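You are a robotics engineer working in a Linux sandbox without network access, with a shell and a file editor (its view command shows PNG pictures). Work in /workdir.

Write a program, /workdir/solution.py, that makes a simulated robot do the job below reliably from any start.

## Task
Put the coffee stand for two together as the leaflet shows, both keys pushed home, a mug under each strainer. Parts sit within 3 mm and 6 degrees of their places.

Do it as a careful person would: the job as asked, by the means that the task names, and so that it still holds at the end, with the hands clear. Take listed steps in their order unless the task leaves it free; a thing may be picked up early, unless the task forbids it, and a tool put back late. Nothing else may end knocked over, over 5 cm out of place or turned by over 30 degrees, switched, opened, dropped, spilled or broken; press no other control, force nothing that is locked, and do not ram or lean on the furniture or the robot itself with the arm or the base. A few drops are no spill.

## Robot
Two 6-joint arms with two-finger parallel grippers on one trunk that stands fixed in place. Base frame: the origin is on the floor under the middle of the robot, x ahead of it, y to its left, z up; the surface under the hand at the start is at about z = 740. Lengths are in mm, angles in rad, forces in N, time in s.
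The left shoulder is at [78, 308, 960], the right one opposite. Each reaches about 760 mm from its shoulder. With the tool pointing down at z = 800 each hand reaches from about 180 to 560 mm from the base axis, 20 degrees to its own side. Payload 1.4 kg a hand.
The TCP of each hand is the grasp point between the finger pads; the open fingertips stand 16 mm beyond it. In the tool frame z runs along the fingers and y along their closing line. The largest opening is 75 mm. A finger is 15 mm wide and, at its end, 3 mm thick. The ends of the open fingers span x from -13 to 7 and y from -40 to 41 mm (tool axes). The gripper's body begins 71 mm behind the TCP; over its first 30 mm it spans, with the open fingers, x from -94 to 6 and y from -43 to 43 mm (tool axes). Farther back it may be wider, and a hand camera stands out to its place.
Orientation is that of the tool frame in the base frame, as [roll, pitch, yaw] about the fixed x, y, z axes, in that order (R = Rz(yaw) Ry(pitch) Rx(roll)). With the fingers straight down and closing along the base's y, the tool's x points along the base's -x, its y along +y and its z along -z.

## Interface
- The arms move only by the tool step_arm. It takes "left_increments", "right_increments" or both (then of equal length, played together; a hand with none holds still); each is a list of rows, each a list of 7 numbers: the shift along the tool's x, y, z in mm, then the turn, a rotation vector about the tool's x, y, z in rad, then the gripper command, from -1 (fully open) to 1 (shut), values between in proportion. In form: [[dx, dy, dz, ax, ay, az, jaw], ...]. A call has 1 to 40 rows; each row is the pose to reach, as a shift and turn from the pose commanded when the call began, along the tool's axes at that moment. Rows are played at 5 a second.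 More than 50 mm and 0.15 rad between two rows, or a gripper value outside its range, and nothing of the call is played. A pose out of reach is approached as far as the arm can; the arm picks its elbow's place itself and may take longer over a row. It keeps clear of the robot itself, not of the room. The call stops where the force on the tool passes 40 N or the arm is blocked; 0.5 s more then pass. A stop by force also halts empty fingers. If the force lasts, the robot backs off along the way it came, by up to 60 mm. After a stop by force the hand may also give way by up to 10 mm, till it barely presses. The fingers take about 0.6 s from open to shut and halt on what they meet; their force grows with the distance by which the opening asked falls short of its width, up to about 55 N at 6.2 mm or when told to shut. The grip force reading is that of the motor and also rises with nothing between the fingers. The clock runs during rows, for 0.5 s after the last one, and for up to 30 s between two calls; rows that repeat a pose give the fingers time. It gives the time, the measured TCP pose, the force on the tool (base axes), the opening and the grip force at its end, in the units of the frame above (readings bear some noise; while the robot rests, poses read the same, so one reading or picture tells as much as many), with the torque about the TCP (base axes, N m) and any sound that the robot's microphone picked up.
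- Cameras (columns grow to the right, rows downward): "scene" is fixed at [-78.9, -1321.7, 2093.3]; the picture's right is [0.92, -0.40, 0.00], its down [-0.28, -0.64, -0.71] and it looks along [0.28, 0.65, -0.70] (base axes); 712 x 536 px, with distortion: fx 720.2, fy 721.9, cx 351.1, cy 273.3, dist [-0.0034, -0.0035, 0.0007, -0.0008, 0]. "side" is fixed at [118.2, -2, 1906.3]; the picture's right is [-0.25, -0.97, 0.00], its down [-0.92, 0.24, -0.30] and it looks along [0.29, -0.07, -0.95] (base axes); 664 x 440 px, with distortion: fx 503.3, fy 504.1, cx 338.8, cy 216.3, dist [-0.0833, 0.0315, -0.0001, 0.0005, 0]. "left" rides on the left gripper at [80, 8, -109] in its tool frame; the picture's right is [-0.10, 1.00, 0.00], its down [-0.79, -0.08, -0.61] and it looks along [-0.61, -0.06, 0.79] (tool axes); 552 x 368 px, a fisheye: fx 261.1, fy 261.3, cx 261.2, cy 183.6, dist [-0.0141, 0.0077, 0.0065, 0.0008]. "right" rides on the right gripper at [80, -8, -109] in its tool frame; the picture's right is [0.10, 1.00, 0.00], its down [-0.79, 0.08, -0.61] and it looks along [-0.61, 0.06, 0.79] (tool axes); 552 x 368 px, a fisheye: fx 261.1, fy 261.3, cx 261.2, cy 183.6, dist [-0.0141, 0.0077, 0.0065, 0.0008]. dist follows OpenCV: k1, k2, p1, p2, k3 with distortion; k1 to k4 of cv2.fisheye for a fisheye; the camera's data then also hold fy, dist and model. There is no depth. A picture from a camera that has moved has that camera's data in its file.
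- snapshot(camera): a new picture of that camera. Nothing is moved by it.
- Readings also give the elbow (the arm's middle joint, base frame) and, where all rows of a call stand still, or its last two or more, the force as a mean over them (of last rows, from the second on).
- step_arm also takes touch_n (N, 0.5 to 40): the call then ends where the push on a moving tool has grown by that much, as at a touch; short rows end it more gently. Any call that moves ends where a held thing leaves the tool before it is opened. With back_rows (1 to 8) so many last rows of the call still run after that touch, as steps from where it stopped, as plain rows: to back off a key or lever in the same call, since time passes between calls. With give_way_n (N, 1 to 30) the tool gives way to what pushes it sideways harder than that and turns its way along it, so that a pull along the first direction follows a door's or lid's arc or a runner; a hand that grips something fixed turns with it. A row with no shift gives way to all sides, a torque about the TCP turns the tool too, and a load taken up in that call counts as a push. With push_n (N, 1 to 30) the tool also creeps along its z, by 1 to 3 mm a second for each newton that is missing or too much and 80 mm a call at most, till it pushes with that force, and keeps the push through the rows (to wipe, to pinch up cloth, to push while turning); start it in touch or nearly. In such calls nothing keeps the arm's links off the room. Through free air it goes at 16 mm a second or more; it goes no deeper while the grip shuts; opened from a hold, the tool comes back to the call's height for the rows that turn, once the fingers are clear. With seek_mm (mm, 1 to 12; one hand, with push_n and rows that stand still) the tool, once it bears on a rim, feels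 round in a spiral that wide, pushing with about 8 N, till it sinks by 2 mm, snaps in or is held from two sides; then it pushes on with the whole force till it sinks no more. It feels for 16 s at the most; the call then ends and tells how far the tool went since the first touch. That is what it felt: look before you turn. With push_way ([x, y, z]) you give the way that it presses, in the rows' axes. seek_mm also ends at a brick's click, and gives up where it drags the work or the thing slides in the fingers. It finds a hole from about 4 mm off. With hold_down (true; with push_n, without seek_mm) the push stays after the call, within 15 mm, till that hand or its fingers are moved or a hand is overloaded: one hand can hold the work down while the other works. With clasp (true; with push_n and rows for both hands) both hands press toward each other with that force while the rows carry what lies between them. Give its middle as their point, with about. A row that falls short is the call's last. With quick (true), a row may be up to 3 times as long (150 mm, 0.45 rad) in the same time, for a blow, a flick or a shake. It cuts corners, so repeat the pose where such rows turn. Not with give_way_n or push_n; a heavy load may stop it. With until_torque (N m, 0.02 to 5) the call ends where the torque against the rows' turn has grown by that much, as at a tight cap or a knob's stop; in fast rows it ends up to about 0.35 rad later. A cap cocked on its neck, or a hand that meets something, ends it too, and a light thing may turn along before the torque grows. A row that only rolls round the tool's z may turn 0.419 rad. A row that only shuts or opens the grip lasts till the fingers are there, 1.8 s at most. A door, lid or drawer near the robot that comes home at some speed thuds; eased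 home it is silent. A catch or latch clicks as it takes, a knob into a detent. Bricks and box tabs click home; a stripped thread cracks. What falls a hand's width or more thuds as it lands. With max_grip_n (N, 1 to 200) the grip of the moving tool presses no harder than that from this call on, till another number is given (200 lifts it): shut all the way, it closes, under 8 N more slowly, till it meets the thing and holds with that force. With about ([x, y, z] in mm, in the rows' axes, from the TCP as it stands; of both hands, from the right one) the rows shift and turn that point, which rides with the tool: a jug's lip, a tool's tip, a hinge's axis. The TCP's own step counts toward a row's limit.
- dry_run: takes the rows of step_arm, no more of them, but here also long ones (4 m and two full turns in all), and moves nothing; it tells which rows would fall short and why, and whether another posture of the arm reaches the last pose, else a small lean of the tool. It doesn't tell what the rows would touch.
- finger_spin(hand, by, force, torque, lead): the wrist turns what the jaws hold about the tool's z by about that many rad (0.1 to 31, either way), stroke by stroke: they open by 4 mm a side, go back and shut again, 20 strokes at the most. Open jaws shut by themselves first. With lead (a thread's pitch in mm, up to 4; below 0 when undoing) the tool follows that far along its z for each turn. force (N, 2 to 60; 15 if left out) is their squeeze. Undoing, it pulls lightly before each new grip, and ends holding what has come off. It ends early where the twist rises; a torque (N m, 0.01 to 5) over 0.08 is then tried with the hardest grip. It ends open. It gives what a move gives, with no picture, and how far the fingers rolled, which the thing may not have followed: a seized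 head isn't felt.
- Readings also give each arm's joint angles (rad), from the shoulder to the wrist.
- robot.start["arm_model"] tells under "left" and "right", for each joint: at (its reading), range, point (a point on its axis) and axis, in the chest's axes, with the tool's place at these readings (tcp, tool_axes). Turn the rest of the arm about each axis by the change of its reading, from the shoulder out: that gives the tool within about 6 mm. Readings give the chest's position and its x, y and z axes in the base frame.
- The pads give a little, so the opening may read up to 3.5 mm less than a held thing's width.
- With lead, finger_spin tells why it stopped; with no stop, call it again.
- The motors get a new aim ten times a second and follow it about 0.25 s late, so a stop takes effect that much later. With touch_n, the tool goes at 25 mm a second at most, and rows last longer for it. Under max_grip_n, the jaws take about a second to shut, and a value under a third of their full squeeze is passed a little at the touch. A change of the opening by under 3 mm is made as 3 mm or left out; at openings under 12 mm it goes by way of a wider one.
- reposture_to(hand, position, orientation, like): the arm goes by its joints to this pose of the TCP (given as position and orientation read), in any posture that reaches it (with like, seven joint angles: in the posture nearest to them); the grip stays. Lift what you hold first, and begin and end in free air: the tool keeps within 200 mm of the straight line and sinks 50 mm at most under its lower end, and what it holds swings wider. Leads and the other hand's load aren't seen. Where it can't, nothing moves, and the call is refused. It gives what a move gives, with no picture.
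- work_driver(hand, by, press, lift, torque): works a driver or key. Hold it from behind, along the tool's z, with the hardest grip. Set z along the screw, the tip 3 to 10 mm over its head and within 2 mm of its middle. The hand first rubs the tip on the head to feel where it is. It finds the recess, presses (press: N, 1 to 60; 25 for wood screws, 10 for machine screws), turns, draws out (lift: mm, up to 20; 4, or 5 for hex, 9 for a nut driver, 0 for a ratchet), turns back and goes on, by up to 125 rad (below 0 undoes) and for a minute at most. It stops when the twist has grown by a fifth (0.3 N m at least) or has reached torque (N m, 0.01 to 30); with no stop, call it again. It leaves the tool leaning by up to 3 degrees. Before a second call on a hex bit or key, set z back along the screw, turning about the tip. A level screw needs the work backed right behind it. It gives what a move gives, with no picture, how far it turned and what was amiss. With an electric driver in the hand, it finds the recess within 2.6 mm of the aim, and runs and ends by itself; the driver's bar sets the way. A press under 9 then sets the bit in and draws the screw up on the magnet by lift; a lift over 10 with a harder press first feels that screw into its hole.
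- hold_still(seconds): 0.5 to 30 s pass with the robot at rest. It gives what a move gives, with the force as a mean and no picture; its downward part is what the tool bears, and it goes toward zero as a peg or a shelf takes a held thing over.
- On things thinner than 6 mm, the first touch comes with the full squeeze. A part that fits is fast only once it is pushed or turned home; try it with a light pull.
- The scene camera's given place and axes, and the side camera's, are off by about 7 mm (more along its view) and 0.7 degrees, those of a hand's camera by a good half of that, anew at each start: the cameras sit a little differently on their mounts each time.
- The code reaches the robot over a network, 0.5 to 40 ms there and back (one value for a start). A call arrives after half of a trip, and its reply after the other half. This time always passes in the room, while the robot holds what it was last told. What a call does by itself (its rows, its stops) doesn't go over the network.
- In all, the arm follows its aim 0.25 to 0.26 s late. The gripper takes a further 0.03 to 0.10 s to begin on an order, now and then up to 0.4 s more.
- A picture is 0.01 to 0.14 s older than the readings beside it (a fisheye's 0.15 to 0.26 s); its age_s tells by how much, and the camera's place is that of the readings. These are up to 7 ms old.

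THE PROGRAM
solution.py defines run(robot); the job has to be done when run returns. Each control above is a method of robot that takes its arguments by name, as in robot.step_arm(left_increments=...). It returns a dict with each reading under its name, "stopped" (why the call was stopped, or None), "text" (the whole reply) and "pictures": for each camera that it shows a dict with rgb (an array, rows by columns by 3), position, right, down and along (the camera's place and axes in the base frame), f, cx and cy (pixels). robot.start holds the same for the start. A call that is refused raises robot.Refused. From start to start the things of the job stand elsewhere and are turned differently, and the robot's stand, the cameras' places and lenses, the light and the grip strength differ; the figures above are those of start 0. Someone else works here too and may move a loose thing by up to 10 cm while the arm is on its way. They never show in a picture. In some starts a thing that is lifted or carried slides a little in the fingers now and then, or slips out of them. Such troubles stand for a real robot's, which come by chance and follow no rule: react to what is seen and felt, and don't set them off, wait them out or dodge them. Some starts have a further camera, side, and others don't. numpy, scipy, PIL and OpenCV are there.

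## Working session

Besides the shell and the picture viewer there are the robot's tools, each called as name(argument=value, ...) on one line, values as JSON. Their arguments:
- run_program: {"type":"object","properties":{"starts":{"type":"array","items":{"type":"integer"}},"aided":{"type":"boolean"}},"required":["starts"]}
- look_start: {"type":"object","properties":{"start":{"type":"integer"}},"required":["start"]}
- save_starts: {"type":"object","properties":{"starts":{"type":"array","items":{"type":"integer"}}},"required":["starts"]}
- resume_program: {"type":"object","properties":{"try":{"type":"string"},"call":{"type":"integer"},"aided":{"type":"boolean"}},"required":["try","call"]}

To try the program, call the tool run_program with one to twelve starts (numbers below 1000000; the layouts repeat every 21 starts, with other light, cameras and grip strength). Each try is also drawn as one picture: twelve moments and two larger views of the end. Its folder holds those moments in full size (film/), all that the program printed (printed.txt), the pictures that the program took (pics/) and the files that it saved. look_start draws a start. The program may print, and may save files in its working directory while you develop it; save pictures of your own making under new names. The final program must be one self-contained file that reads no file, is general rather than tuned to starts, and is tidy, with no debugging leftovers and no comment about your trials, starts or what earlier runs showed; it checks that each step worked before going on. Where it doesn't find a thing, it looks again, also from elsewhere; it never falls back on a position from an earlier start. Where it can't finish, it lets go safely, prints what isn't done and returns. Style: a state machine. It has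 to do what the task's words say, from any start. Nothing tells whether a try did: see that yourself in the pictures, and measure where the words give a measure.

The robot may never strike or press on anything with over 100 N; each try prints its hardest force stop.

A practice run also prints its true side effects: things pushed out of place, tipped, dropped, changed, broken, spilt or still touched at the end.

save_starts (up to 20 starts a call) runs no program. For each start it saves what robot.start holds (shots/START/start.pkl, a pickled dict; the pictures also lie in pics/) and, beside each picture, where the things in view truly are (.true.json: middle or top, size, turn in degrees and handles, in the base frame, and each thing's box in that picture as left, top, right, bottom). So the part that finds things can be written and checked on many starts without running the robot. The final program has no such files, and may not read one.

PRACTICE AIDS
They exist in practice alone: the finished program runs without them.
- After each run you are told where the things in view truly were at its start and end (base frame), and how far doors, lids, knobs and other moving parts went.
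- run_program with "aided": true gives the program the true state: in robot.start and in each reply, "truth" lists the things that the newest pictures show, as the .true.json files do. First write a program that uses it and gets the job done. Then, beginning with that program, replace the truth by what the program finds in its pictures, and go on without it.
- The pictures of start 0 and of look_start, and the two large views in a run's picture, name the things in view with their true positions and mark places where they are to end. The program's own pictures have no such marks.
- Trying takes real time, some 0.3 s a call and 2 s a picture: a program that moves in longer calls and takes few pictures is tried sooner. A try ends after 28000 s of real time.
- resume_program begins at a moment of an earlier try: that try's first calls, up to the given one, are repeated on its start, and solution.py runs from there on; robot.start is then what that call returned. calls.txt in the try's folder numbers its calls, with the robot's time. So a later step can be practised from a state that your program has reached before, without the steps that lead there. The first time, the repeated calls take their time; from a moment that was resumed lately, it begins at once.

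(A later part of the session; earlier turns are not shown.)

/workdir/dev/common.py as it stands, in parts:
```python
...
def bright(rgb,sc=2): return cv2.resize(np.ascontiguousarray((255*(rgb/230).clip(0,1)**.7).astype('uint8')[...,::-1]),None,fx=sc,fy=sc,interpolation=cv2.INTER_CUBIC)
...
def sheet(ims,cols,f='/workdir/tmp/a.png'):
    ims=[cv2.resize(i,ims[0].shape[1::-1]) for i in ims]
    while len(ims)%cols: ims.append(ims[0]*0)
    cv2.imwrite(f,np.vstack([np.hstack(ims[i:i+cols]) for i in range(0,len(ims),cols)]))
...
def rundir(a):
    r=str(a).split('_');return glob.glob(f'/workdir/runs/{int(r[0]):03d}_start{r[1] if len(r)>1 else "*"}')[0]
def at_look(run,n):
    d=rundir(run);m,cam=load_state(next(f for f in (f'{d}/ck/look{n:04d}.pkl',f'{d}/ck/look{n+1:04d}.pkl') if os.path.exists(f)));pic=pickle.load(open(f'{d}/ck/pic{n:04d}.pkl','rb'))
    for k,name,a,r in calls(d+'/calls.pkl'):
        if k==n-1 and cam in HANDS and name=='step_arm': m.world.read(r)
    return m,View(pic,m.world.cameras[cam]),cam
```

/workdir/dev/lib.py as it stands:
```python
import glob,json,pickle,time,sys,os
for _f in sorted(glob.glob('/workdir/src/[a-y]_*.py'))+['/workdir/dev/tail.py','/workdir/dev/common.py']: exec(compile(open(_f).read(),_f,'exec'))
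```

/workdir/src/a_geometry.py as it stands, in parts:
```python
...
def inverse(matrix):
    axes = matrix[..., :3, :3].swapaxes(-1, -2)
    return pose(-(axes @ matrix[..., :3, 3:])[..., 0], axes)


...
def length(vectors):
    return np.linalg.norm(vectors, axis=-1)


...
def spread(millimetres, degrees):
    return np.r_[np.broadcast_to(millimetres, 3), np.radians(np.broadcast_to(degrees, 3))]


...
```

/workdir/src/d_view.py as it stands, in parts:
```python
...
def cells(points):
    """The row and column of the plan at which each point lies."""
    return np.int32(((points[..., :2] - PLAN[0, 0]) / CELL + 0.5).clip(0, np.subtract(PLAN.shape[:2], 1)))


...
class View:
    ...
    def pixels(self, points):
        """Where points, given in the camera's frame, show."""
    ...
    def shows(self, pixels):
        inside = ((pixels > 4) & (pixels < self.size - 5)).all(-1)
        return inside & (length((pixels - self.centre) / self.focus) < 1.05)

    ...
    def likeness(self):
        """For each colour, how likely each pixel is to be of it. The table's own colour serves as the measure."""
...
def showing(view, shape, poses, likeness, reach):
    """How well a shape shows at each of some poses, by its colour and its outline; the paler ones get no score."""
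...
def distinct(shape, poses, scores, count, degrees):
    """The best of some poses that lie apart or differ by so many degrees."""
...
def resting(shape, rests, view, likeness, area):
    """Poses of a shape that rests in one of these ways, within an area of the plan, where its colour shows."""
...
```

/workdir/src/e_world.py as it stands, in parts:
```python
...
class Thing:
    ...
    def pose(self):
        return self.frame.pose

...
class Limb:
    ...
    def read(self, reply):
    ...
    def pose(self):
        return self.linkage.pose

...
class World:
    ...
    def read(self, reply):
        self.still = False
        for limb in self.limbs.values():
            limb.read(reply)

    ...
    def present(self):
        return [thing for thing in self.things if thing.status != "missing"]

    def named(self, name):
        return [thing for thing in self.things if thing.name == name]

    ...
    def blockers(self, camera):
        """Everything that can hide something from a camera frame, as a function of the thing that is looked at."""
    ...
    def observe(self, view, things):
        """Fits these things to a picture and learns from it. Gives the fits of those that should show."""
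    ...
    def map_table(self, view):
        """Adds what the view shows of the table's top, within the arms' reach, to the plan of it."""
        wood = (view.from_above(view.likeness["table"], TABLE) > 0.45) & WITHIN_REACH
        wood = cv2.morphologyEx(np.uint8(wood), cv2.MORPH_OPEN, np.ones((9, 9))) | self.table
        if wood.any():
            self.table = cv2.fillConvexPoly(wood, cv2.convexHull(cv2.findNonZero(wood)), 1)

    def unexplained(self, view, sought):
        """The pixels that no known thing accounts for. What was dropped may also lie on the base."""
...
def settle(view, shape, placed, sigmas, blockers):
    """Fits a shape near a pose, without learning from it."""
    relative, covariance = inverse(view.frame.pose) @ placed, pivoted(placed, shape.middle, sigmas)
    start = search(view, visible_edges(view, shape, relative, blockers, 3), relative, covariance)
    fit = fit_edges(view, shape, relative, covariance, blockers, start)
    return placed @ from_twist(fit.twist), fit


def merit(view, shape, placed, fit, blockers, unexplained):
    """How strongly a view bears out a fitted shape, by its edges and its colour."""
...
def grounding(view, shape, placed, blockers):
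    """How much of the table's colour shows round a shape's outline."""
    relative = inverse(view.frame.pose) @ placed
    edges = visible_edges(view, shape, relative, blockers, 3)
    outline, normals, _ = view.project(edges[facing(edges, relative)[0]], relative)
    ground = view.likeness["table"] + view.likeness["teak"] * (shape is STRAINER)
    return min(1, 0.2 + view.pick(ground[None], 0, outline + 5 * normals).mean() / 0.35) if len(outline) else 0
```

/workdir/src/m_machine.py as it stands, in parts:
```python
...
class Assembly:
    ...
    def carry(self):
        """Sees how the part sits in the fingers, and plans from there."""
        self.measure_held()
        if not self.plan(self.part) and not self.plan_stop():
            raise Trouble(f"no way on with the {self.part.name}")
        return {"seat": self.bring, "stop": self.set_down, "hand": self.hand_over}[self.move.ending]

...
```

```bash
cd /workdir && cat src/d_view.py; ls runs/020_start38/pics | head -20; cat dev/zoom.py
```

```text
# ------------------------------------------------------------------------------------------------- pictures

def camera_pose(picture):
    axes = np.array([picture["right"], picture["down"], picture["along"]], float).T
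    return pose(picture["position"], Rotation.from_matrix(axes).as_matrix())


def opponent(rgb):
    """Brightness, red against green and green against blue."""
    return np.asarray(rgb, np.float32) @ np.float32([[1 / 3, 1, 0], [1 / 3, -1, 1], [1 / 3, 0, -1]])


CELL = 6
PLAN = np.stack(np.meshgrid(np.arange(-60, 1000, CELL), np.arange(-1000, 1000, CELL), indexing="ij"), -1)


def cells(points):
    """The row and column of the plan at which each point lies."""
    return np.int32(((points[..., :2] - PLAN[0, 0]) / CELL + 0.5).clip(0, np.subtract(PLAN.shape[:2], 1)))


def fill(plan, points, value):
    cv2.fillConvexPoly(plan, cv2.convexHull(cells(points)[:, ::-1].copy()), value)


class View:
    """A picture, with its lens and the frame of its camera."""
    DIRECTIONS = 8

    def __init__(self, picture, frame):
        self.rgb, self.frame = np.ascontiguousarray(picture["rgb"], np.uint8), frame
        self.fisheye = "fisheye" in str(picture.get("model"))
        self.focus = np.array([picture["f"], picture.get("fy", picture["f"])])
        self.centre = np.array([picture["cx"], picture["cy"]])
        self.lens = np.r_[picture.get("dist", []), np.zeros(5)][:5]
        self.size = np.array(self.rgb.shape[1::-1])
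        self.edge_maps = {}

    def pixels(self, points):
        """Where points, given in the camera's frame, show."""
        if self.fisheye:
            radius = np.maximum(np.hypot(points[..., X], points[..., Y]), 1e-6)
            angle = np.minimum(np.arctan2(radius, points[..., Z]), 1.5)
            bent = angle * np.polyval([*self.lens[3::-1], 1], angle ** 2)
            return points[..., :2] * (bent / radius)[..., None] * self.focus + self.centre
        k1, k2, p1, p2, k3 = self.lens
        x, y = np.moveaxis((points[..., :2] / np.maximum(points[..., 2:], 1)).clip(-1.2, 1.2), -1, 0)
        square = x * x + y * y
        gain = np.polyval([k3, k2, k1, 1], square)
        bent = [x * gain + 2 * p1 * x * y + p2 * (square + 2 * x * x),
                y * gain + 2 * p2 * x * y + p1 * (square + 2 * y * y)]
        return np.stack(bent, -1) * self.focus + self.centre

    def shows(self, pixels):
        inside = ((pixels > 4) & (pixels < self.size - 5)).all(-1)
        return inside & (length((pixels - self.centre) / self.focus) < 1.05)

    def pick(self, maps, layer, pixels):
        columns, rows = np.moveaxis((pixels + 0.5).clip(0, self.size - 1).astype(np.int32), -1, 0)
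        return maps[layer, rows, columns]

    @cached_property
    def smooth(self):
        return cv2.GaussianBlur(self.rgb.astype(np.float32), (0, 0), 0.6)

    def from_above(self, image, height):
        """An image of the picture's size, laid out over the plan of the table as it shows at this height."""
        pixels = self.pixels(carry(inverse(self.frame.pose), np.c_[PLAN.reshape(-1, 2), np.full(PLAN.size // 2, height)]))
        pixels[~self.shows(pixels)] = -9
        return cv2.remap(image, pixels.astype(np.float32).reshape(PLAN.shape), None, cv2.INTER_LINEAR)

    @cached_property
    def likeness(self):
        """For each colour, how likely each pixel is to be of it. The table's own colour serves as the measure."""
        shades = opponent(np.log(self.smooth + 8))
        samples, table = self.from_above(shades, TABLE).reshape(-1, 3), np.float32([4.6, 0.16, 0.31])
        for width in (0.14, 0.08, 0.05):
            near = length((samples - table) * [0.12, 1, 1]) < width
            table = np.median(samples[near], 0) if near.sum() > 100 else table
        layers = []
        for glare, shade, scatter in COLOURS.values():
            scale = np.float32([0.35, scatter, scatter])
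            offsets, line = (shades - table - np.float32(glare)) / scale, np.subtract(shade, glare, dtype="f") / scale
            offsets -= (offsets @ line / (line @ line)).clip(0, 1)[..., None] * line
            layers.append((1 + (offsets ** 2).sum(-1) / 4) ** -4)
        return dict(zip(COLOURS, layers / (np.sum(layers, 0) + 0.02)))

    def edge_map(self, reach):
        """For each direction, how clearly an edge that faces this way passes within reach of each pixel."""
        if reach not in self.edge_maps:
            kernel = np.ones((reach, reach))
            self.edge_maps[reach] = np.array([cv2.GaussianBlur(cv2.dilate(layer, kernel), (0, 0), reach / 2)
                                              for layer in self.edge_strengths])
        return self.edge_maps[reach]

    @cached_property
    def clutter(self):
        """How much of an edge one may find round each pixel by chance."""
        return np.maximum(cv2.blur(self.edge_map(3).mean(0), (21, 21)) + 0.2, 0.4)

    @cached_property
    def edge_strengths(self):
        shades = opponent(np.log(cv2.GaussianBlur(self.smooth, (0, 0), 0.8) + 25)) * np.float32([1, 1.6, 1.1])
        dx, dy = cv2.Sobel(shades, -1, 1, 0) / 8, cv2.Sobel(shades, -1, 0, 1) / 8
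        xx, xy, yy = (dx * dx).sum(2), (dx * dy).sum(2), (dy * dy).sum(2)
        layers = []
        for angle in np.arange(self.DIRECTIONS) * np.pi / self.DIRECTIONS:
            cos, sin = float(np.cos(angle)), float(np.sin(angle))
            across = np.maximum(xx * cos ** 2 + 2 * xy * cos * sin + yy * sin ** 2, 0)
            power = np.maximum(np.sqrt(across) - 1.5 * np.sqrt(np.maximum(xx + yy - across, 0)), 0) ** 2
            layers.append(power / (power + 0.035 ** 2))
        return layers

    def direction(self, normals):
        angle = np.arctan2(normals[..., Y], normals[..., X])
        return np.round(angle * self.DIRECTIONS / np.pi).astype(np.int32) % self.DIRECTIONS

    def nearest_edges(self, pixels, normals, sigma):
        """How far along each normal the likeliest edge lies, and how much it counts."""
        steps = np.arange(-2 * sigma - 2, 2 * sigma + 2.01, 0.5)
        sideways = np.multiply.outer([-1, 0, 1], normals[:, ::-1] * [1, -1])
        spots = (pixels + sideways)[:, :, None] + steps[:, None] * normals[:, None]
        profile = np.mean([cv2.remap(self.smooth, line.astype(np.float32), None, cv2.INTER_LINEAR,
                                     borderMode=cv2.BORDER_REPLICATE) for line in spots], 0)
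        change = profile[:, 2:] - profile[:, :-2]
        slope = length(opponent(change) * [1, 1.2, 1])
        contrast = length(opponent(change / (profile[:, 1:-1] + 25)) * [1, 1.6, 1.1])[:, 1:-1]
        before, here, after = slope[:, :-2], slope[:, 1:-1], slope[:, 2:]
        offsets = steps[2:-2] + (0.25 * (before - after) / np.minimum(before - 2 * here + after, -1e-6)).clip(-0.3, 0.3)
        weights = (here > before) * (here >= after) * contrast ** 2 / (contrast ** 2 + 0.06 ** 2)
        weights *= np.exp(-0.5 * (offsets / sigma) ** 2)
        best = np.arange(len(pixels)), weights.argmax(1)
        return offsets[best], weights[best]

    def project(self, edges, relative):
        """The pixels of edge points at these poses in the camera's frame, with the edges' outward normals."""
        pixels = self.pixels(carry(relative, edges.points))
        along = self.pixels(carry(relative, edges.points + edges.steps)) - pixels
        outward = self.pixels(carry(relative, edges.points + 0.3 * (edges.first + edges.second))) - pixels
        normals = unit(along[..., ::-1] * [1, -1])
        return pixels, normals * np.where((normals * outward).sum(-1) < 0, -1, 1)[..., None], length(along)


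def facing(edges, relative):
    """Which edge points are on the silhouette, and which on creases that face the camera."""
    sight = unit(inverse(relative)[..., None, :3, 3] - edges.points)
    first, second = (sight * edges.first).sum(-1), (sight * edges.second).sum(-1)
    return (first > 0) != (second > 0), (np.minimum(first, second) > 0.12) & ((edges.first * edges.second).sum(1) < 0.5)


class Blockers:
    """What may stand between a camera and a thing: shapes at their poses, and balls."""

    def __init__(self, shapes, balls):
        self.shapes, self.balls = shapes, balls

    def hide(self, eye, points):
        hidden = self.near_lines(eye, points, self.balls).any(1)
        for shape, placed in self.shapes:
            bound = np.c_[carry(placed, [shape.middle]), shape.radius + 1]
            near = np.flatnonzero(self.near_lines(eye, points, bound)[:, 0] & ~hidden)
            if len(near):
                into = inverse(placed)
                hidden[near] = shape.hides(carry(into, [eye])[0], carry(into, points[near]), 0.5)
        return hidden

    @staticmethod
    def near_lines(eye, points, balls):
        lines, centres = points - eye, balls[:, :3] - eye
        squares, products = (lines ** 2).sum(1)[:, None], lines @ centres.T
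        share = (products / squares).clip(0, 1)
        return (centres ** 2).sum(1) - 2 * share * products + share ** 2 * squares < balls[:, 3] ** 2


def visible_edges(view, shape, relative, blockers, spacing):
    """The edge points of a shape that show in the view, some pixels apart."""
    edges = shape.edges[np.logical_or(*facing(shape.edges, relative))]
    pixels, _, steps = view.project(edges, relative)
    run = np.cumsum(steps) / spacing
    edges = edges[view.shows(pixels) & (np.floor(run) > np.floor(run - steps / spacing))]
    edges = edges[~shape.hides(inverse(relative)[:3, 3], edges.points, -0.3)]
    camera = view.frame.pose
    return edges[~blockers.hide(camera[:3, 3], carry(camera @ relative, edges.points))]


def pixel_rates(view, points, relative):
    """How the points' pixels change with a twist of their frame."""
    placed = carry(relative, points)
    rates = np.stack([view.pixels(placed + 0.1 * axis) - view.pixels(placed) for axis in relative[:3, :3].T], 2) * 10
    return np.concatenate([rates, np.cross(points[:, None], rates)], 2)


def search(view, edges, relative, covariance):
    """The twist within the covariance that lays the edges best on the picture's, found from coarse to fine."""
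    if len(edges) < 8:
        return np.zeros(6)
    values, vectors = np.linalg.eigh(covariance)
    scale = vectors * np.sqrt(values.clip(0))
    edges = edges[::len(edges) // 110 + 1]
    stray = np.sqrt(np.mean((pixel_rates(view, edges.points, relative) @ scale) ** 2) * 12)
    seeds = np.zeros((1, 6))
    if stray < 1.2:
        return seeds[0]
    directions = view.direction(view.project(edges, relative)[1])
    weights = np.where(facing(edges, relative)[0], 1, 0.5)
    rounds = [(9, 1.2, int(min(8000, 20 * stray ** 2)))] * bool(stray > 5)
    for reach, width, count in rounds + [(5, min(1.2, 5 / stray), 900), (3, min(0.6, 2 / stray), 600)]:
        draws = seeds[np.arange(count) % len(seeds)] + RANDOM.normal(size=(count, 6)) * width
        pixels = view.pixels(carry(relative @ from_twist(draws @ scale.T), edges.points))
        found = np.where(view.shows(pixels), view.pick(view.edge_map(reach), directions, pixels), 0.2)
        scores = found @ weights / weights.sum() - 0.003 * (draws ** 2).sum(1)
        seeds = draws[np.argsort(-scores)[:30]]
    return scale @ seeds[0]


@dataclass
class Fit:
    """The likeliest twist of a thing, what the edges alone say of it, and how well and at how many points they fit."""
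    twist: np.ndarray
    information: np.ndarray
    pull: np.ndarray
    quality: float
    points: int


def fit_edges(view, shape, relative, covariance, blockers, twist):
    """Draws a shape's edges onto the picture's, by Gauss-Newton steps from a twist. Its outline may swell a bit."""
    prior = np.linalg.inv(covariance + np.diag(spread(0.05, 0.02) ** 2))
    blur = 0.3 * view.focus[0] / max(60, length(carry(relative, [shape.middle])[0]))
    for step, sigma in enumerate(np.hypot((2.5, 1.8, 1.3, 1.0, 1.0), blur)):
        placed = relative @ from_twist(twist)
        if step in (0, 3):
            edges = visible_edges(view, shape, placed, blockers, 3)
            silhouette = facing(edges, placed)[0]
        if len(edges) < 8:
            return Fit(twist, np.zeros((6, 6)), np.zeros(6), 0, len(edges))
        pixels, normals, _ = view.project(edges, placed)
        offsets, found = view.nearest_edges(pixels, normals, sigma)
        weights = found * np.where(silhouette, 1, 0.5) / sigma ** 2
        rows = np.c_[np.einsum("ni,nij->nj", normals, pixel_rates(view, edges.points, placed)), silhouette]
        normal, pull = rows.T @ (rows * weights[:, None]), rows.T @ (weights * offsets)
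        swell = normal[:6, 6] / (normal[6, 6] + 1 / (0.3 ** 2 + 2 * blur ** 2))
        information, pull = normal[:6, :6] - np.outer(swell, normal[6, :6]), pull[:6] - swell * pull[6]
        pull = pull + information @ twist
        twist = np.linalg.solve(information + prior, pull)
    return Fit(twist, information, pull, np.average(found, weights=np.where(silhouette, 1, 0.3)), len(edges))


def showing(view, shape, poses, likeness, reach):
    """How well a shape shows at each of some poses, by its colour and its outline; the paler ones get no score."""
    relative = inverse(view.frame.pose) @ poses
    colour = view.pick(likeness[None], 0, view.pixels(carry(relative, shape.body))).mean(1)
    best, scores = np.argsort(-colour)[:min(3000, (colour > 0.15).sum())], np.zeros(len(poses))
    if len(best):
        edges = shape.edges[np.logical_or(*facing(shape.edges, relative[best[::len(best) // 30 + 1]])).any(0)]
        edges = edges[::len(edges) // 220 + 1]
        pixels, normals, steps = view.project(edges, relative[best])
        weights = facing(edges, relative[best])[0] * (steps + 1e-3)
        found = view.pick(view.edge_map(reach), view.direction(normals), pixels)
        scores[best] = colour[best] + 1.5 * (found * weights).sum(1) / (weights.sum(1) + 1e-9)
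    return scores


def distinct(shape, poses, scores, count, degrees):
    """The best of some poses that lie apart or differ by so many degrees."""
    left, chosen = poses[np.argsort(-scores)[:(scores > 0).sum()]], []
    while len(left) and len(chosen) < count:
        chosen.append(left[0])
        distance, angle = apart(left[0] @ pose(shape.middle), left @ pose(shape.middle))
        left = left[(distance > 8 + shape.radius / 6) | (angle > degrees)]
    return np.reshape(chosen, (-1, 4, 4))


def resting(shape, rests, view, likeness, area):
    """Poses of a shape that rests in one of these ways, within an area of the plan, where its colour shows."""
    stride = 1 + (shape.radius > 100) + (shape.radius > 200)
    too_wide, poses = np.ones([int(np.median(np.ptp(shape.solids[0], axis=0)) / CELL) + 5] * 2), []
    for rest in rests:
        middle = carry(rest, shape.body).mean(0)
        weight = cv2.morphologyEx(view.from_above(likeness, TABLE + middle[Z]), cv2.MORPH_TOPHAT, too_wide)
        weight = (cv2.GaussianBlur(weight, (0, 0), shape.radius / 3 / CELL) * area)[::stride, ::stride].ravel()
        count = min(1500 // len(rests), (weight > 0.06).sum())
        spots = PLAN[::stride, ::stride].reshape(-1, 2)[np.argsort(-weight)[:count]]
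        turned = turn(Z, np.arange(0, 360, 6 if stride > 1 else 15)) @ shift(*-middle[:2]) @ rest
        poses.append(flat(shift(*spots.T, TABLE)[:, None] @ turned))
    return np.concatenate(poses)


def leaning(shape, seeds, view, likeness):
    """Poses near some seeds, at any tilt and clear of the table, that show best; they climb side by side."""
    middle, each = pose(shape.middle), 3000 // len(seeds)
    for width, reach in ((1, 9), (0.6, 7), (0.35, 5), (0.2, 3)):
        centred, draws = np.repeat(seeds @ middle, each, 0), RANDOM.normal(size=(len(seeds) * each, 7)) * width
        draws[::each] = 0
        steps = 6 * draws[:, :3] + 10 * draws[:, 6:] * unit((centred - view.frame.pose)[:, :3, 3])
        turns = Rotation.from_rotvec(draws[:, 3:6] * min(0.45, 20 / shape.radius)).as_matrix()
        poses = pose(steps) @ centred @ pose(axes=turns) @ inverse(middle)
        heights = carry(poses, shape.corners)[..., Z].min(1) - TABLE
        poses = shift(z=-heights.clip(None, 0)) @ poses
        scores = (showing(view, shape, poses, likeness, reach) - 0.004 * heights.clip(0)).reshape(-1, each)
        seeds = poses[np.arange(len(seeds)) * each + scores.argmax(1)]
    return distinct(shape, seeds, scores.max(1), 8, 40)
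000_left.json
000_left.png
000_right.json
000_right.png
000_scene.json
000_scene.png
000_side.json
000_side.png
004_side.json
004_side.png
005_scene.json
005_scene.png
009_left.json
009_left.png
013_left.json
013_left.png
018_right.json
018_right.png
022_right.json
022_right.png
# zoom.py cols size run:n[,n][:part] ... -> tmp/a.png ; refits with the current code
exec(open('/workdir/dev/lib.py').read())
cols,S=int(sys.argv[1]),int(sys.argv[2]);ims=[]
for a in sys.argv[3:]:
    r,ns,*nm=a.split(':')
    for n in ns.split(','):
        m,v,cam=at_look(r,int(n));w=m.world
        fits=w.observe(v,[t for t in w.present() if t.shape.clear])
        p=max([t for t in fits if t.name==nm[0]],key=lambda t:fits[t].points) if nm else m.part
        C=inverse(v.frame.pose);e=visible_edges(v,p.shape,C@p.pose,w.blockers(v.frame)(p),3);u,nr,_=v.project(e,C@p.pose)
        off,fd=v.nearest_edges(u,nr,1.0)
        c=(u.max(0)+u.min(0))/2;h=np.ptp(u,axis=0).max()/2+12;k=S/(2*h)
        M=np.array([[k,0,S/2-k*c[0]],[0,k,S/2-k*c[1]]])
        im=cv2.warpAffine(np.ascontiguousarray((255*(v.rgb/np.percentile(v.rgb,98)).clip(0,1)**.6).astype('uint8')[...,::-1]),M,(S,S),flags=cv2.INTER_CUBIC)
        if not os.environ.get('RAW'):
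          for x,f in zip(u,fd): cv2.circle(im,tuple(np.round((M@np.r_[x,1])*16).astype(int)),16,(0,255,0) if f>.45 else (255,0,255),-1,cv2.LINE_AA,4)
        cv2.putText(im,f'{r}:{n} q{fits[p].quality:.2f}' if p in fits else 'nofit',(4,16),0,.55,(0,255,255),1);ims.append(im)
sheet(ims,cols)
```

```bash
cd /workdir && cat dev/common.py; grep -n "COLOURS" -A14 src/b_shapes.py | head -40; cat runs/020_start38/printed.txt; python3 - <<'E'
import cv2,numpy as np
a=cv2.imread('/workdir/runs/020_start38/pics/004_side.png');b=cv2.imread('/workdir/runs/020_start38/pics/005_scene.png')
print(a.shape,b.shape)
H=536
a=cv2.resize(a,(int(a.shape[1]*H/a.shape[0]),H))
cv2.imwrite('/workdir/tmp/a.png',np.hstack([a,b]))
E
```

```text
import glob,json,pickle,time,sys,os
np.set_printoptions(precision=2, suppress=True, linewidth=170)
NAMES={'stand base':'base','top board':'board','wooden key':'key','painted crest':'crest','drip dish':'dish','blue enamel mug':'mug','strainer cone':'strainer','stand post':'post'}
SH=dict(base=BASE,board=BOARD,key=KEY,crest=CREST,dish=DISH,mug=MUG,strainer=STRAINER,post=POST)
def truthpose(t):
    k=NAMES[t['name']];c=np.array(t['centre'],float);R=turn(Z,t['yaw'])
    if k=='post' and t['tilt']>45: R=R@turn(Y,-90);return k,pose(c)@R@shift(z=-117)
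    p=(pose(c)@R@pose(-np.array({'mug':[11,0,0],'strainer':[0,-22,0]}.get(k,[0,0,0]))));p[2,3]=t['foot_top_z'][0]
    return k,p
def truth(i):
    th={}
    for f in glob.glob(f'/workdir/shots/{i}/pics/*.true.json'):
        for t in json.load(open(f))['things']: th[(t['name'],tuple(t['centre']))]=t
    out=[truthpose(t) for k,t in sorted(th.items()) if k[0] in NAMES]
    if 'base' not in dict(out):
        c=dict(out)['crest'];out.append(('base',c@shift(-85,-380,-4)@turn(Z,-90)))
    return out
def bright(rgb,sc=2): return cv2.resize(np.ascontiguousarray((255*(rgb/230).clip(0,1)**.7).astype('uint8')[...,::-1]),None,fx=sc,fy=sc,interpolation=cv2.INTER_CUBIC)
def overlay(world,view,fits,sc=2,things=None):
    im=bright(view.rgb,sc);bl=world.blockers(view.frame);C=inverse(view.frame.pose)
    for t in things or fits:
        e=visible_edges(view,t.shape,C@t.pose,bl(t),3);u=view.pixels(carry(C@t.pose,e.points));f=fits.get(t);col=(255,255,0) if f is None else (0,255,0) if f.quality>GOOD_FIT else (255,0,255)
        for a in u: cv2.circle(im,tuple(np.round(((a+.5)*sc-.5)*16).astype(int)),7,col,-1,cv2.LINE_AA,4)
        if f and len(u): cv2.putText(im,f'{f.quality:.2f}',tuple((u.mean(0)*sc).astype(int)),0,.45,(0,255,255),1)
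    return im
def sheet(ims,cols,f='/workdir/tmp/a.png'):
    ims=[cv2.resize(i,ims[0].shape[1::-1]) for i in ims]
    while len(ims)%cols: ims.append(ims[0]*0)
    cv2.imwrite(f,np.vstack([np.hstack(ims[i:i+cols]) for i in range(0,len(ims),cols)]))
def deg(t): return np.r_[t[:3],np.degrees(t[3:])]
def true_world(i):
    w,B=_true_world(i);fill(w.used,loft(*[t.points for t in w.present()]),1);return w,B
def _true_world(i):
    s=pickle.load(open(f'/workdir/shots/{i}/start.pkl','rb'));w=World(s);tr=truth(i);B=dict(tr)['base']
    def add(k,sh,M,st='loose'): t=w.add(k,sh);t.put(st,M,spread(.3,.1));return t
    for k,M in tr: add(k,SH[k],M,'fixed' if k=='base' else 'loose')
    add('battens',BATTENS,B,'fixed');add('leaflet',LEAFLET,B@shift(0,280,0),'fixed')
    a,b=[t.pose for t in w.named('strainer')];add('rack',RACK,pose((a[:3,3]+b[:3,3])/2-[0,0,27],a[:3,:3]),'fixed')
    add('holder',HOLDER,dict(tr)['crest']@shift(z=-4),'fixed')
    q=carry(inverse(B),np.c_[PLAN.reshape(-1,2),np.zeros(PLAN.size//2)]);w.table=((abs(q[:,0])<700)&(q[:,1]>-350)&(q[:,1]<500)).reshape(PLAN.shape[:2]).astype('uint8')
    return w,B
def tooltxt(w,hand,T):
    a,r=w.limbs[hand].linkage.reach(T);return f'p{np.degrees(np.arccos(-T[2,2])):.0f}r{r:.2f}'
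def ballname(b,n):
    nf=len(FINGER_BALLS)
    return 'fing%.0f'%FINGER_BALLS[b,2] if b<nf else 'palm' if b<nf+12 else 'motor' if b<nf+15 else 'stalk' if b<nf+19 else 'cam' if b==nf+19 else 'upper' if b<n-10 else 'fore' if b<n-3 else 'wrist'
def why(w,p,placed,way,top=4,things=None,G=None):
    G=G or p.kind.grasps;things=things or [t for t in w.present() if t is not p];sc=Scene(things);out=[]
    for hand in HANDS:
        L=w.limbs[hand].linkage;st=[(0,0),(1,0),(.4,0)]
        T=np.array([pose(s*np.array(way,float))@placed@G.tools@shift(z=-b) for s,b in st]);A,R=L.reach(T)
        ok=np.flatnonzero(R.min(0)>0.05)
        if not len(ok): print('   ',hand,'no IK, best room %.2f'%R.min(0).max(),R[:,R.min(0).argmax()]);continue
        Bs=np.array([place_balls(L.stance,arm_balls(hand,A[k,ok],hand_balls(hand,(G.widths if s else G.openings)[ok]))) for k,(s,b) in enumerate(st)])
        C=sc.clearance(Bs);C[...,:len(FINGER_BALLS)]-=1.5;C[...,len(FINGER_BALLS):]-=6
        for j in np.argsort(-C.min((0,2)))[:top]:
            k,b=np.unravel_index(C[:,j].argmin(),C[:,j].shape);ball=Bs[k,j,b]
            d={t.name:t.shape.distance(carry(inverse(t.pose),ball[None,:3]))[0] for t in things};d['table']=ball[2]-TABLE;d['trunk']=TRUNK.distance(ball[None,:3])[0]
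            print('   ',hand,len(ok),'w%.0f'%G.widths[ok[j]],'tcp',G.tools[ok[j],:3,3].round(),'z',T[0,ok[j],:3,2].round(2),'J',np.degrees(A[0,ok[j]]).round(),'room %.2f'%R[:,ok[j]].min(),'clear %.1f'%C[k,j,b],st[k],ballname(b,C.shape[-1]),min(d,key=d.get))
def advance(w,B,upto):
    for name,seats in STEPS:
        if name==upto: return B@seats
        if name in os.environ.get('SKIP',''): continue
        for p,s in zip(w.named(name),B@seats): p.put('fitted',s,spread(.3,.1))
def calls(f):
    f=open(f,'rb')
    while True:
        try: yield pickle.load(f)
        except EOFError: return
def rundir(a):
    r=str(a).split('_');return glob.glob(f'/workdir/runs/{int(r[0]):03d}_start{r[1] if len(r)>1 else "*"}')[0]
def at_look(run,n):
    d=rundir(run);m,cam=load_state(next(f for f in (f'{d}/ck/look{n:04d}.pkl',f'{d}/ck/look{n+1:04d}.pkl') if os.path.exists(f)));pic=pickle.load(open(f'{d}/ck/pic{n:04d}.pkl','rb'))
    for k,name,a,r in calls(d+'/calls.pkl'):
        if k==n-1 and cam in HANDS and name=='step_arm': m.world.read(r)
    return m,View(pic,m.world.cameras[cam]),cam
155:COLOURS = {
156-    "table": ((0.5, -0.05, -0.08), (-0.9, 0.09, 0.13), 0.03),
157-    "teak": ((-0.1, 0.14, -0.1), (-1.0, 0.34, 0.25), 0.045),
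158-    "rosewood": ((-0.3, 0.1, -0.29), (-1.0, 0.55, -0.16), 0.05),
159-    "ebony": ((-0.7, 0.02, -0.26), (-1.6, 0.15, -0.08), 0.06),
160-    "clay": ((-0.1, 0.2, -0.15), (-1.1, 0.68, 0.4), 0.1),
161-    "red": ((-0.2, 0.65, -0.1), (-0.6, 1.15, 0.65), 0.16),
162-    "blue": ((-0.3, -0.2, -0.58), (-0.7, -0.7, -1.0), 0.1),
163-    "white": ((0.8, -0.17, -0.32), (-0.1, -0.12, -0.24), 0.04),
164-    "grey": ((-0.6, -0.18, -0.34), (-1.8, -0.17, -0.33), 0.04),
165-}
166-
167-SIDES = (-1, 1)
168-CUP_X, POST_X, CREST_Y = 56.0, 125.0, 42.5
169-BASE = Shape(
Not found: mug
Not done: dish, dish, mug, mug, post, post, board, key, key, crest, strainer, strainer
(440, 664, 3) (536, 712, 3)
```

View /workdir/tmp/a.png

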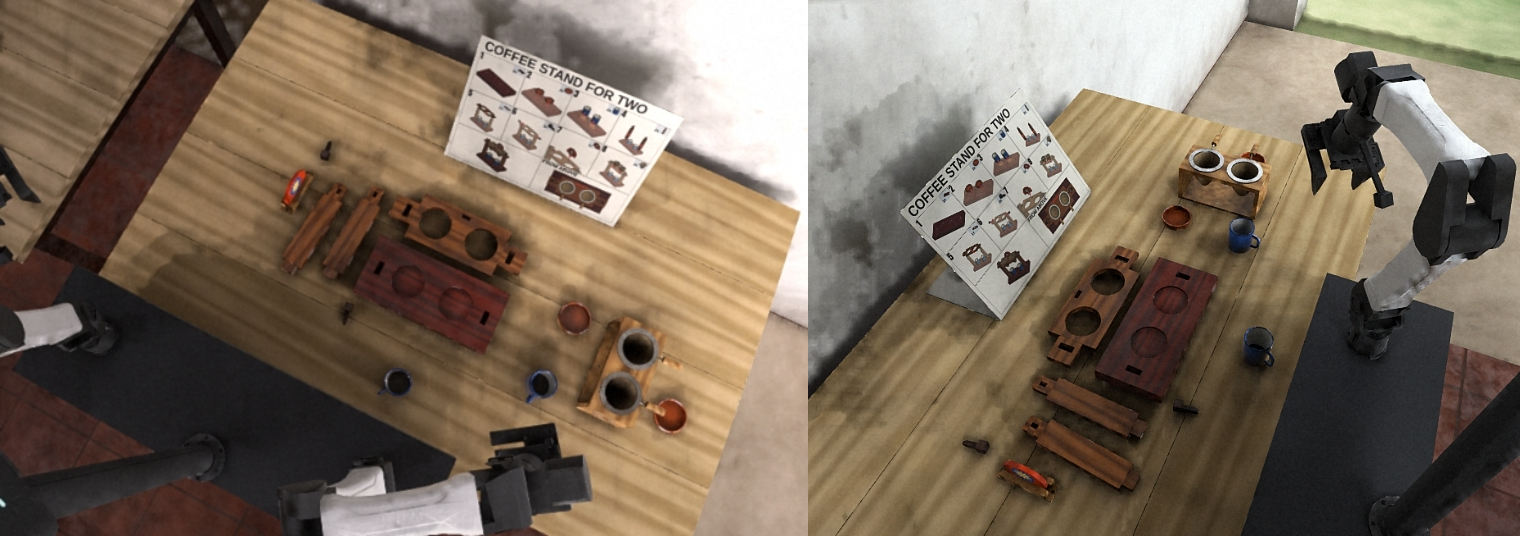

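```bash
cd /workdir && export OMP_NUM_THREADS=1 && cat > dev/t_spot.py <<'E'
# t_spot.py run_start name x y : what the detector makes of the thing there in every look that shows the place
exec(open('/workdir/dev/lib.py').read())
r,name,x,y=sys.argv[1],sys.argv[2],float(sys.argv[3]),float(sys.argv[4]);ims=[]
for f in sorted(glob.glob(rundir(r)+'/ck/pic*.pkl'))[int(os.environ.get('FROM',0)):int(os.environ.get('TO',60))]:
    n=int(f[-8:-4]);m,v,cam=at_look(r,n);w=m.world
    u=v.pixels(carry(inverse(v.frame.pose),[(x,y,770)]))
    if not v.shows(u)[0]: continue
    w.observe(v,[t for t in w.present() if t.shape.clear]);w.map_table(v)
    t=next((t for t in w.named(name) if t.status=='missing'),None)
    if t is None: continue
    shape=t.shape;bl=w.blockers(v.frame)(t);mask=w.unexplained(v,t);lk=v.likeness[shape.colour]*mask
    poses=resting(shape,t.rests,v,lk,w.table);sc=showing(v,shape,poses,lk,5)
    out=[]
    for p in distinct(shape,poses,sc,8,100):
        p,fit=settle(v,shape,p,spread((5,5,.4),(.2,.2,6)),bl)
        if length(p[:2,3]-(x,y))<30: out.append(f'q{fit.quality:.2f} g{grounding(v,shape,p,bl):.2f} m{merit(v,shape,p,fit,bl,mask):.2f}')
    print(n,cam,u[0].round(),'dist %.0f'%length(v.frame.pose[:3,3]-(x,y,770)),'table',w.table[tuple(cells(np.array([x,y,0.])))],out)
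    c=u[0];h=50;k=3;M=np.array([[k,0,k*h-k*c[0]],[0,k,k*h-k*c[1]]])
    a=cv2.warpAffine(bright(v.rgb,1),M,(2*k*h,2*k*h));b=cv2.warpAffine(np.uint8(255*lk),M,(2*k*h,2*k*h))
    cv2.putText(a,str(n),(4,16),0,.55,(0,255,255),1);ims+=[a,cv2.cvtColor(b,cv2.COLOR_GRAY2BGR)]
sheet(ims[:24],6)
E
python3 dev/t_spot.py 20_38 mug 236 -263
```

```text
3 side [323. 316.] dist 1209 table 1 ['q0.76 g1.00 m0.31']
4 scene [457. 353.] dist 1179 table 1 ['q0.61 g1.00 m0.20', 'q0.69 g1.00 m0.24', 'q0.61 g1.00 m0.19', 'q0.75 g1.00 m0.13', 'q0.61 g1.00 m0.21', 'q0.67 g1.00 m0.25', 'q0.61 g1.00 m0.23']
7 left [180. 237.] dist 513 table 1 []
70 right [166. 102.] dist 320 table 1 ['q0.58 g1.00 m0.13', 'q0.47 g1.00 m0.12', 'q0.59 g1.00 m0.11']
81 left [212. 207.] dist 510 table 1 ['q0.85 g1.00 m0.37', 'q0.81 g1.00 m0.39', 'q0.66 g1.00 m0.21', 'q0.80 g1.00 m0.33']
100 right [123.  22.] dist 249 table 1 ['q0.81 g1.00 m0.35', 'q0.73 g1.00 m0.32', 'q0.70 g1.00 m0.20', 'q0.86 g1.00 m0.14', 'q0.86 g1.00 m0.14', 'q0.76 g1.00 m0.25', 'q0.84 g1.00 m0.13', 'q0.42 g1.00 m0.18']
122 left [178. 274.] dist 639 table 1 []
127 right [386.  83.] dist 353 table 1 ['q0.61 g1.00 m0.29', 'q0.54 g0.96 m0.14', 'q0.51 g0.99 m0.23', 'q0.34 g1.00 m0.20', 'q0.53 g0.88 m0.19']
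141 left [196. 195.] dist 476 table 1 []
148 right [225.  14.] dist 244 table 1 ['q0.55 g1.00 m0.16', 'q0.84 g1.00 m0.10', 'q0.67 g1.00 m0.21', 'q0.62 g1.00 m0.05', 'q0.54 g1.00 m0.13', 'q0.58 g1.00 m0.14']
```

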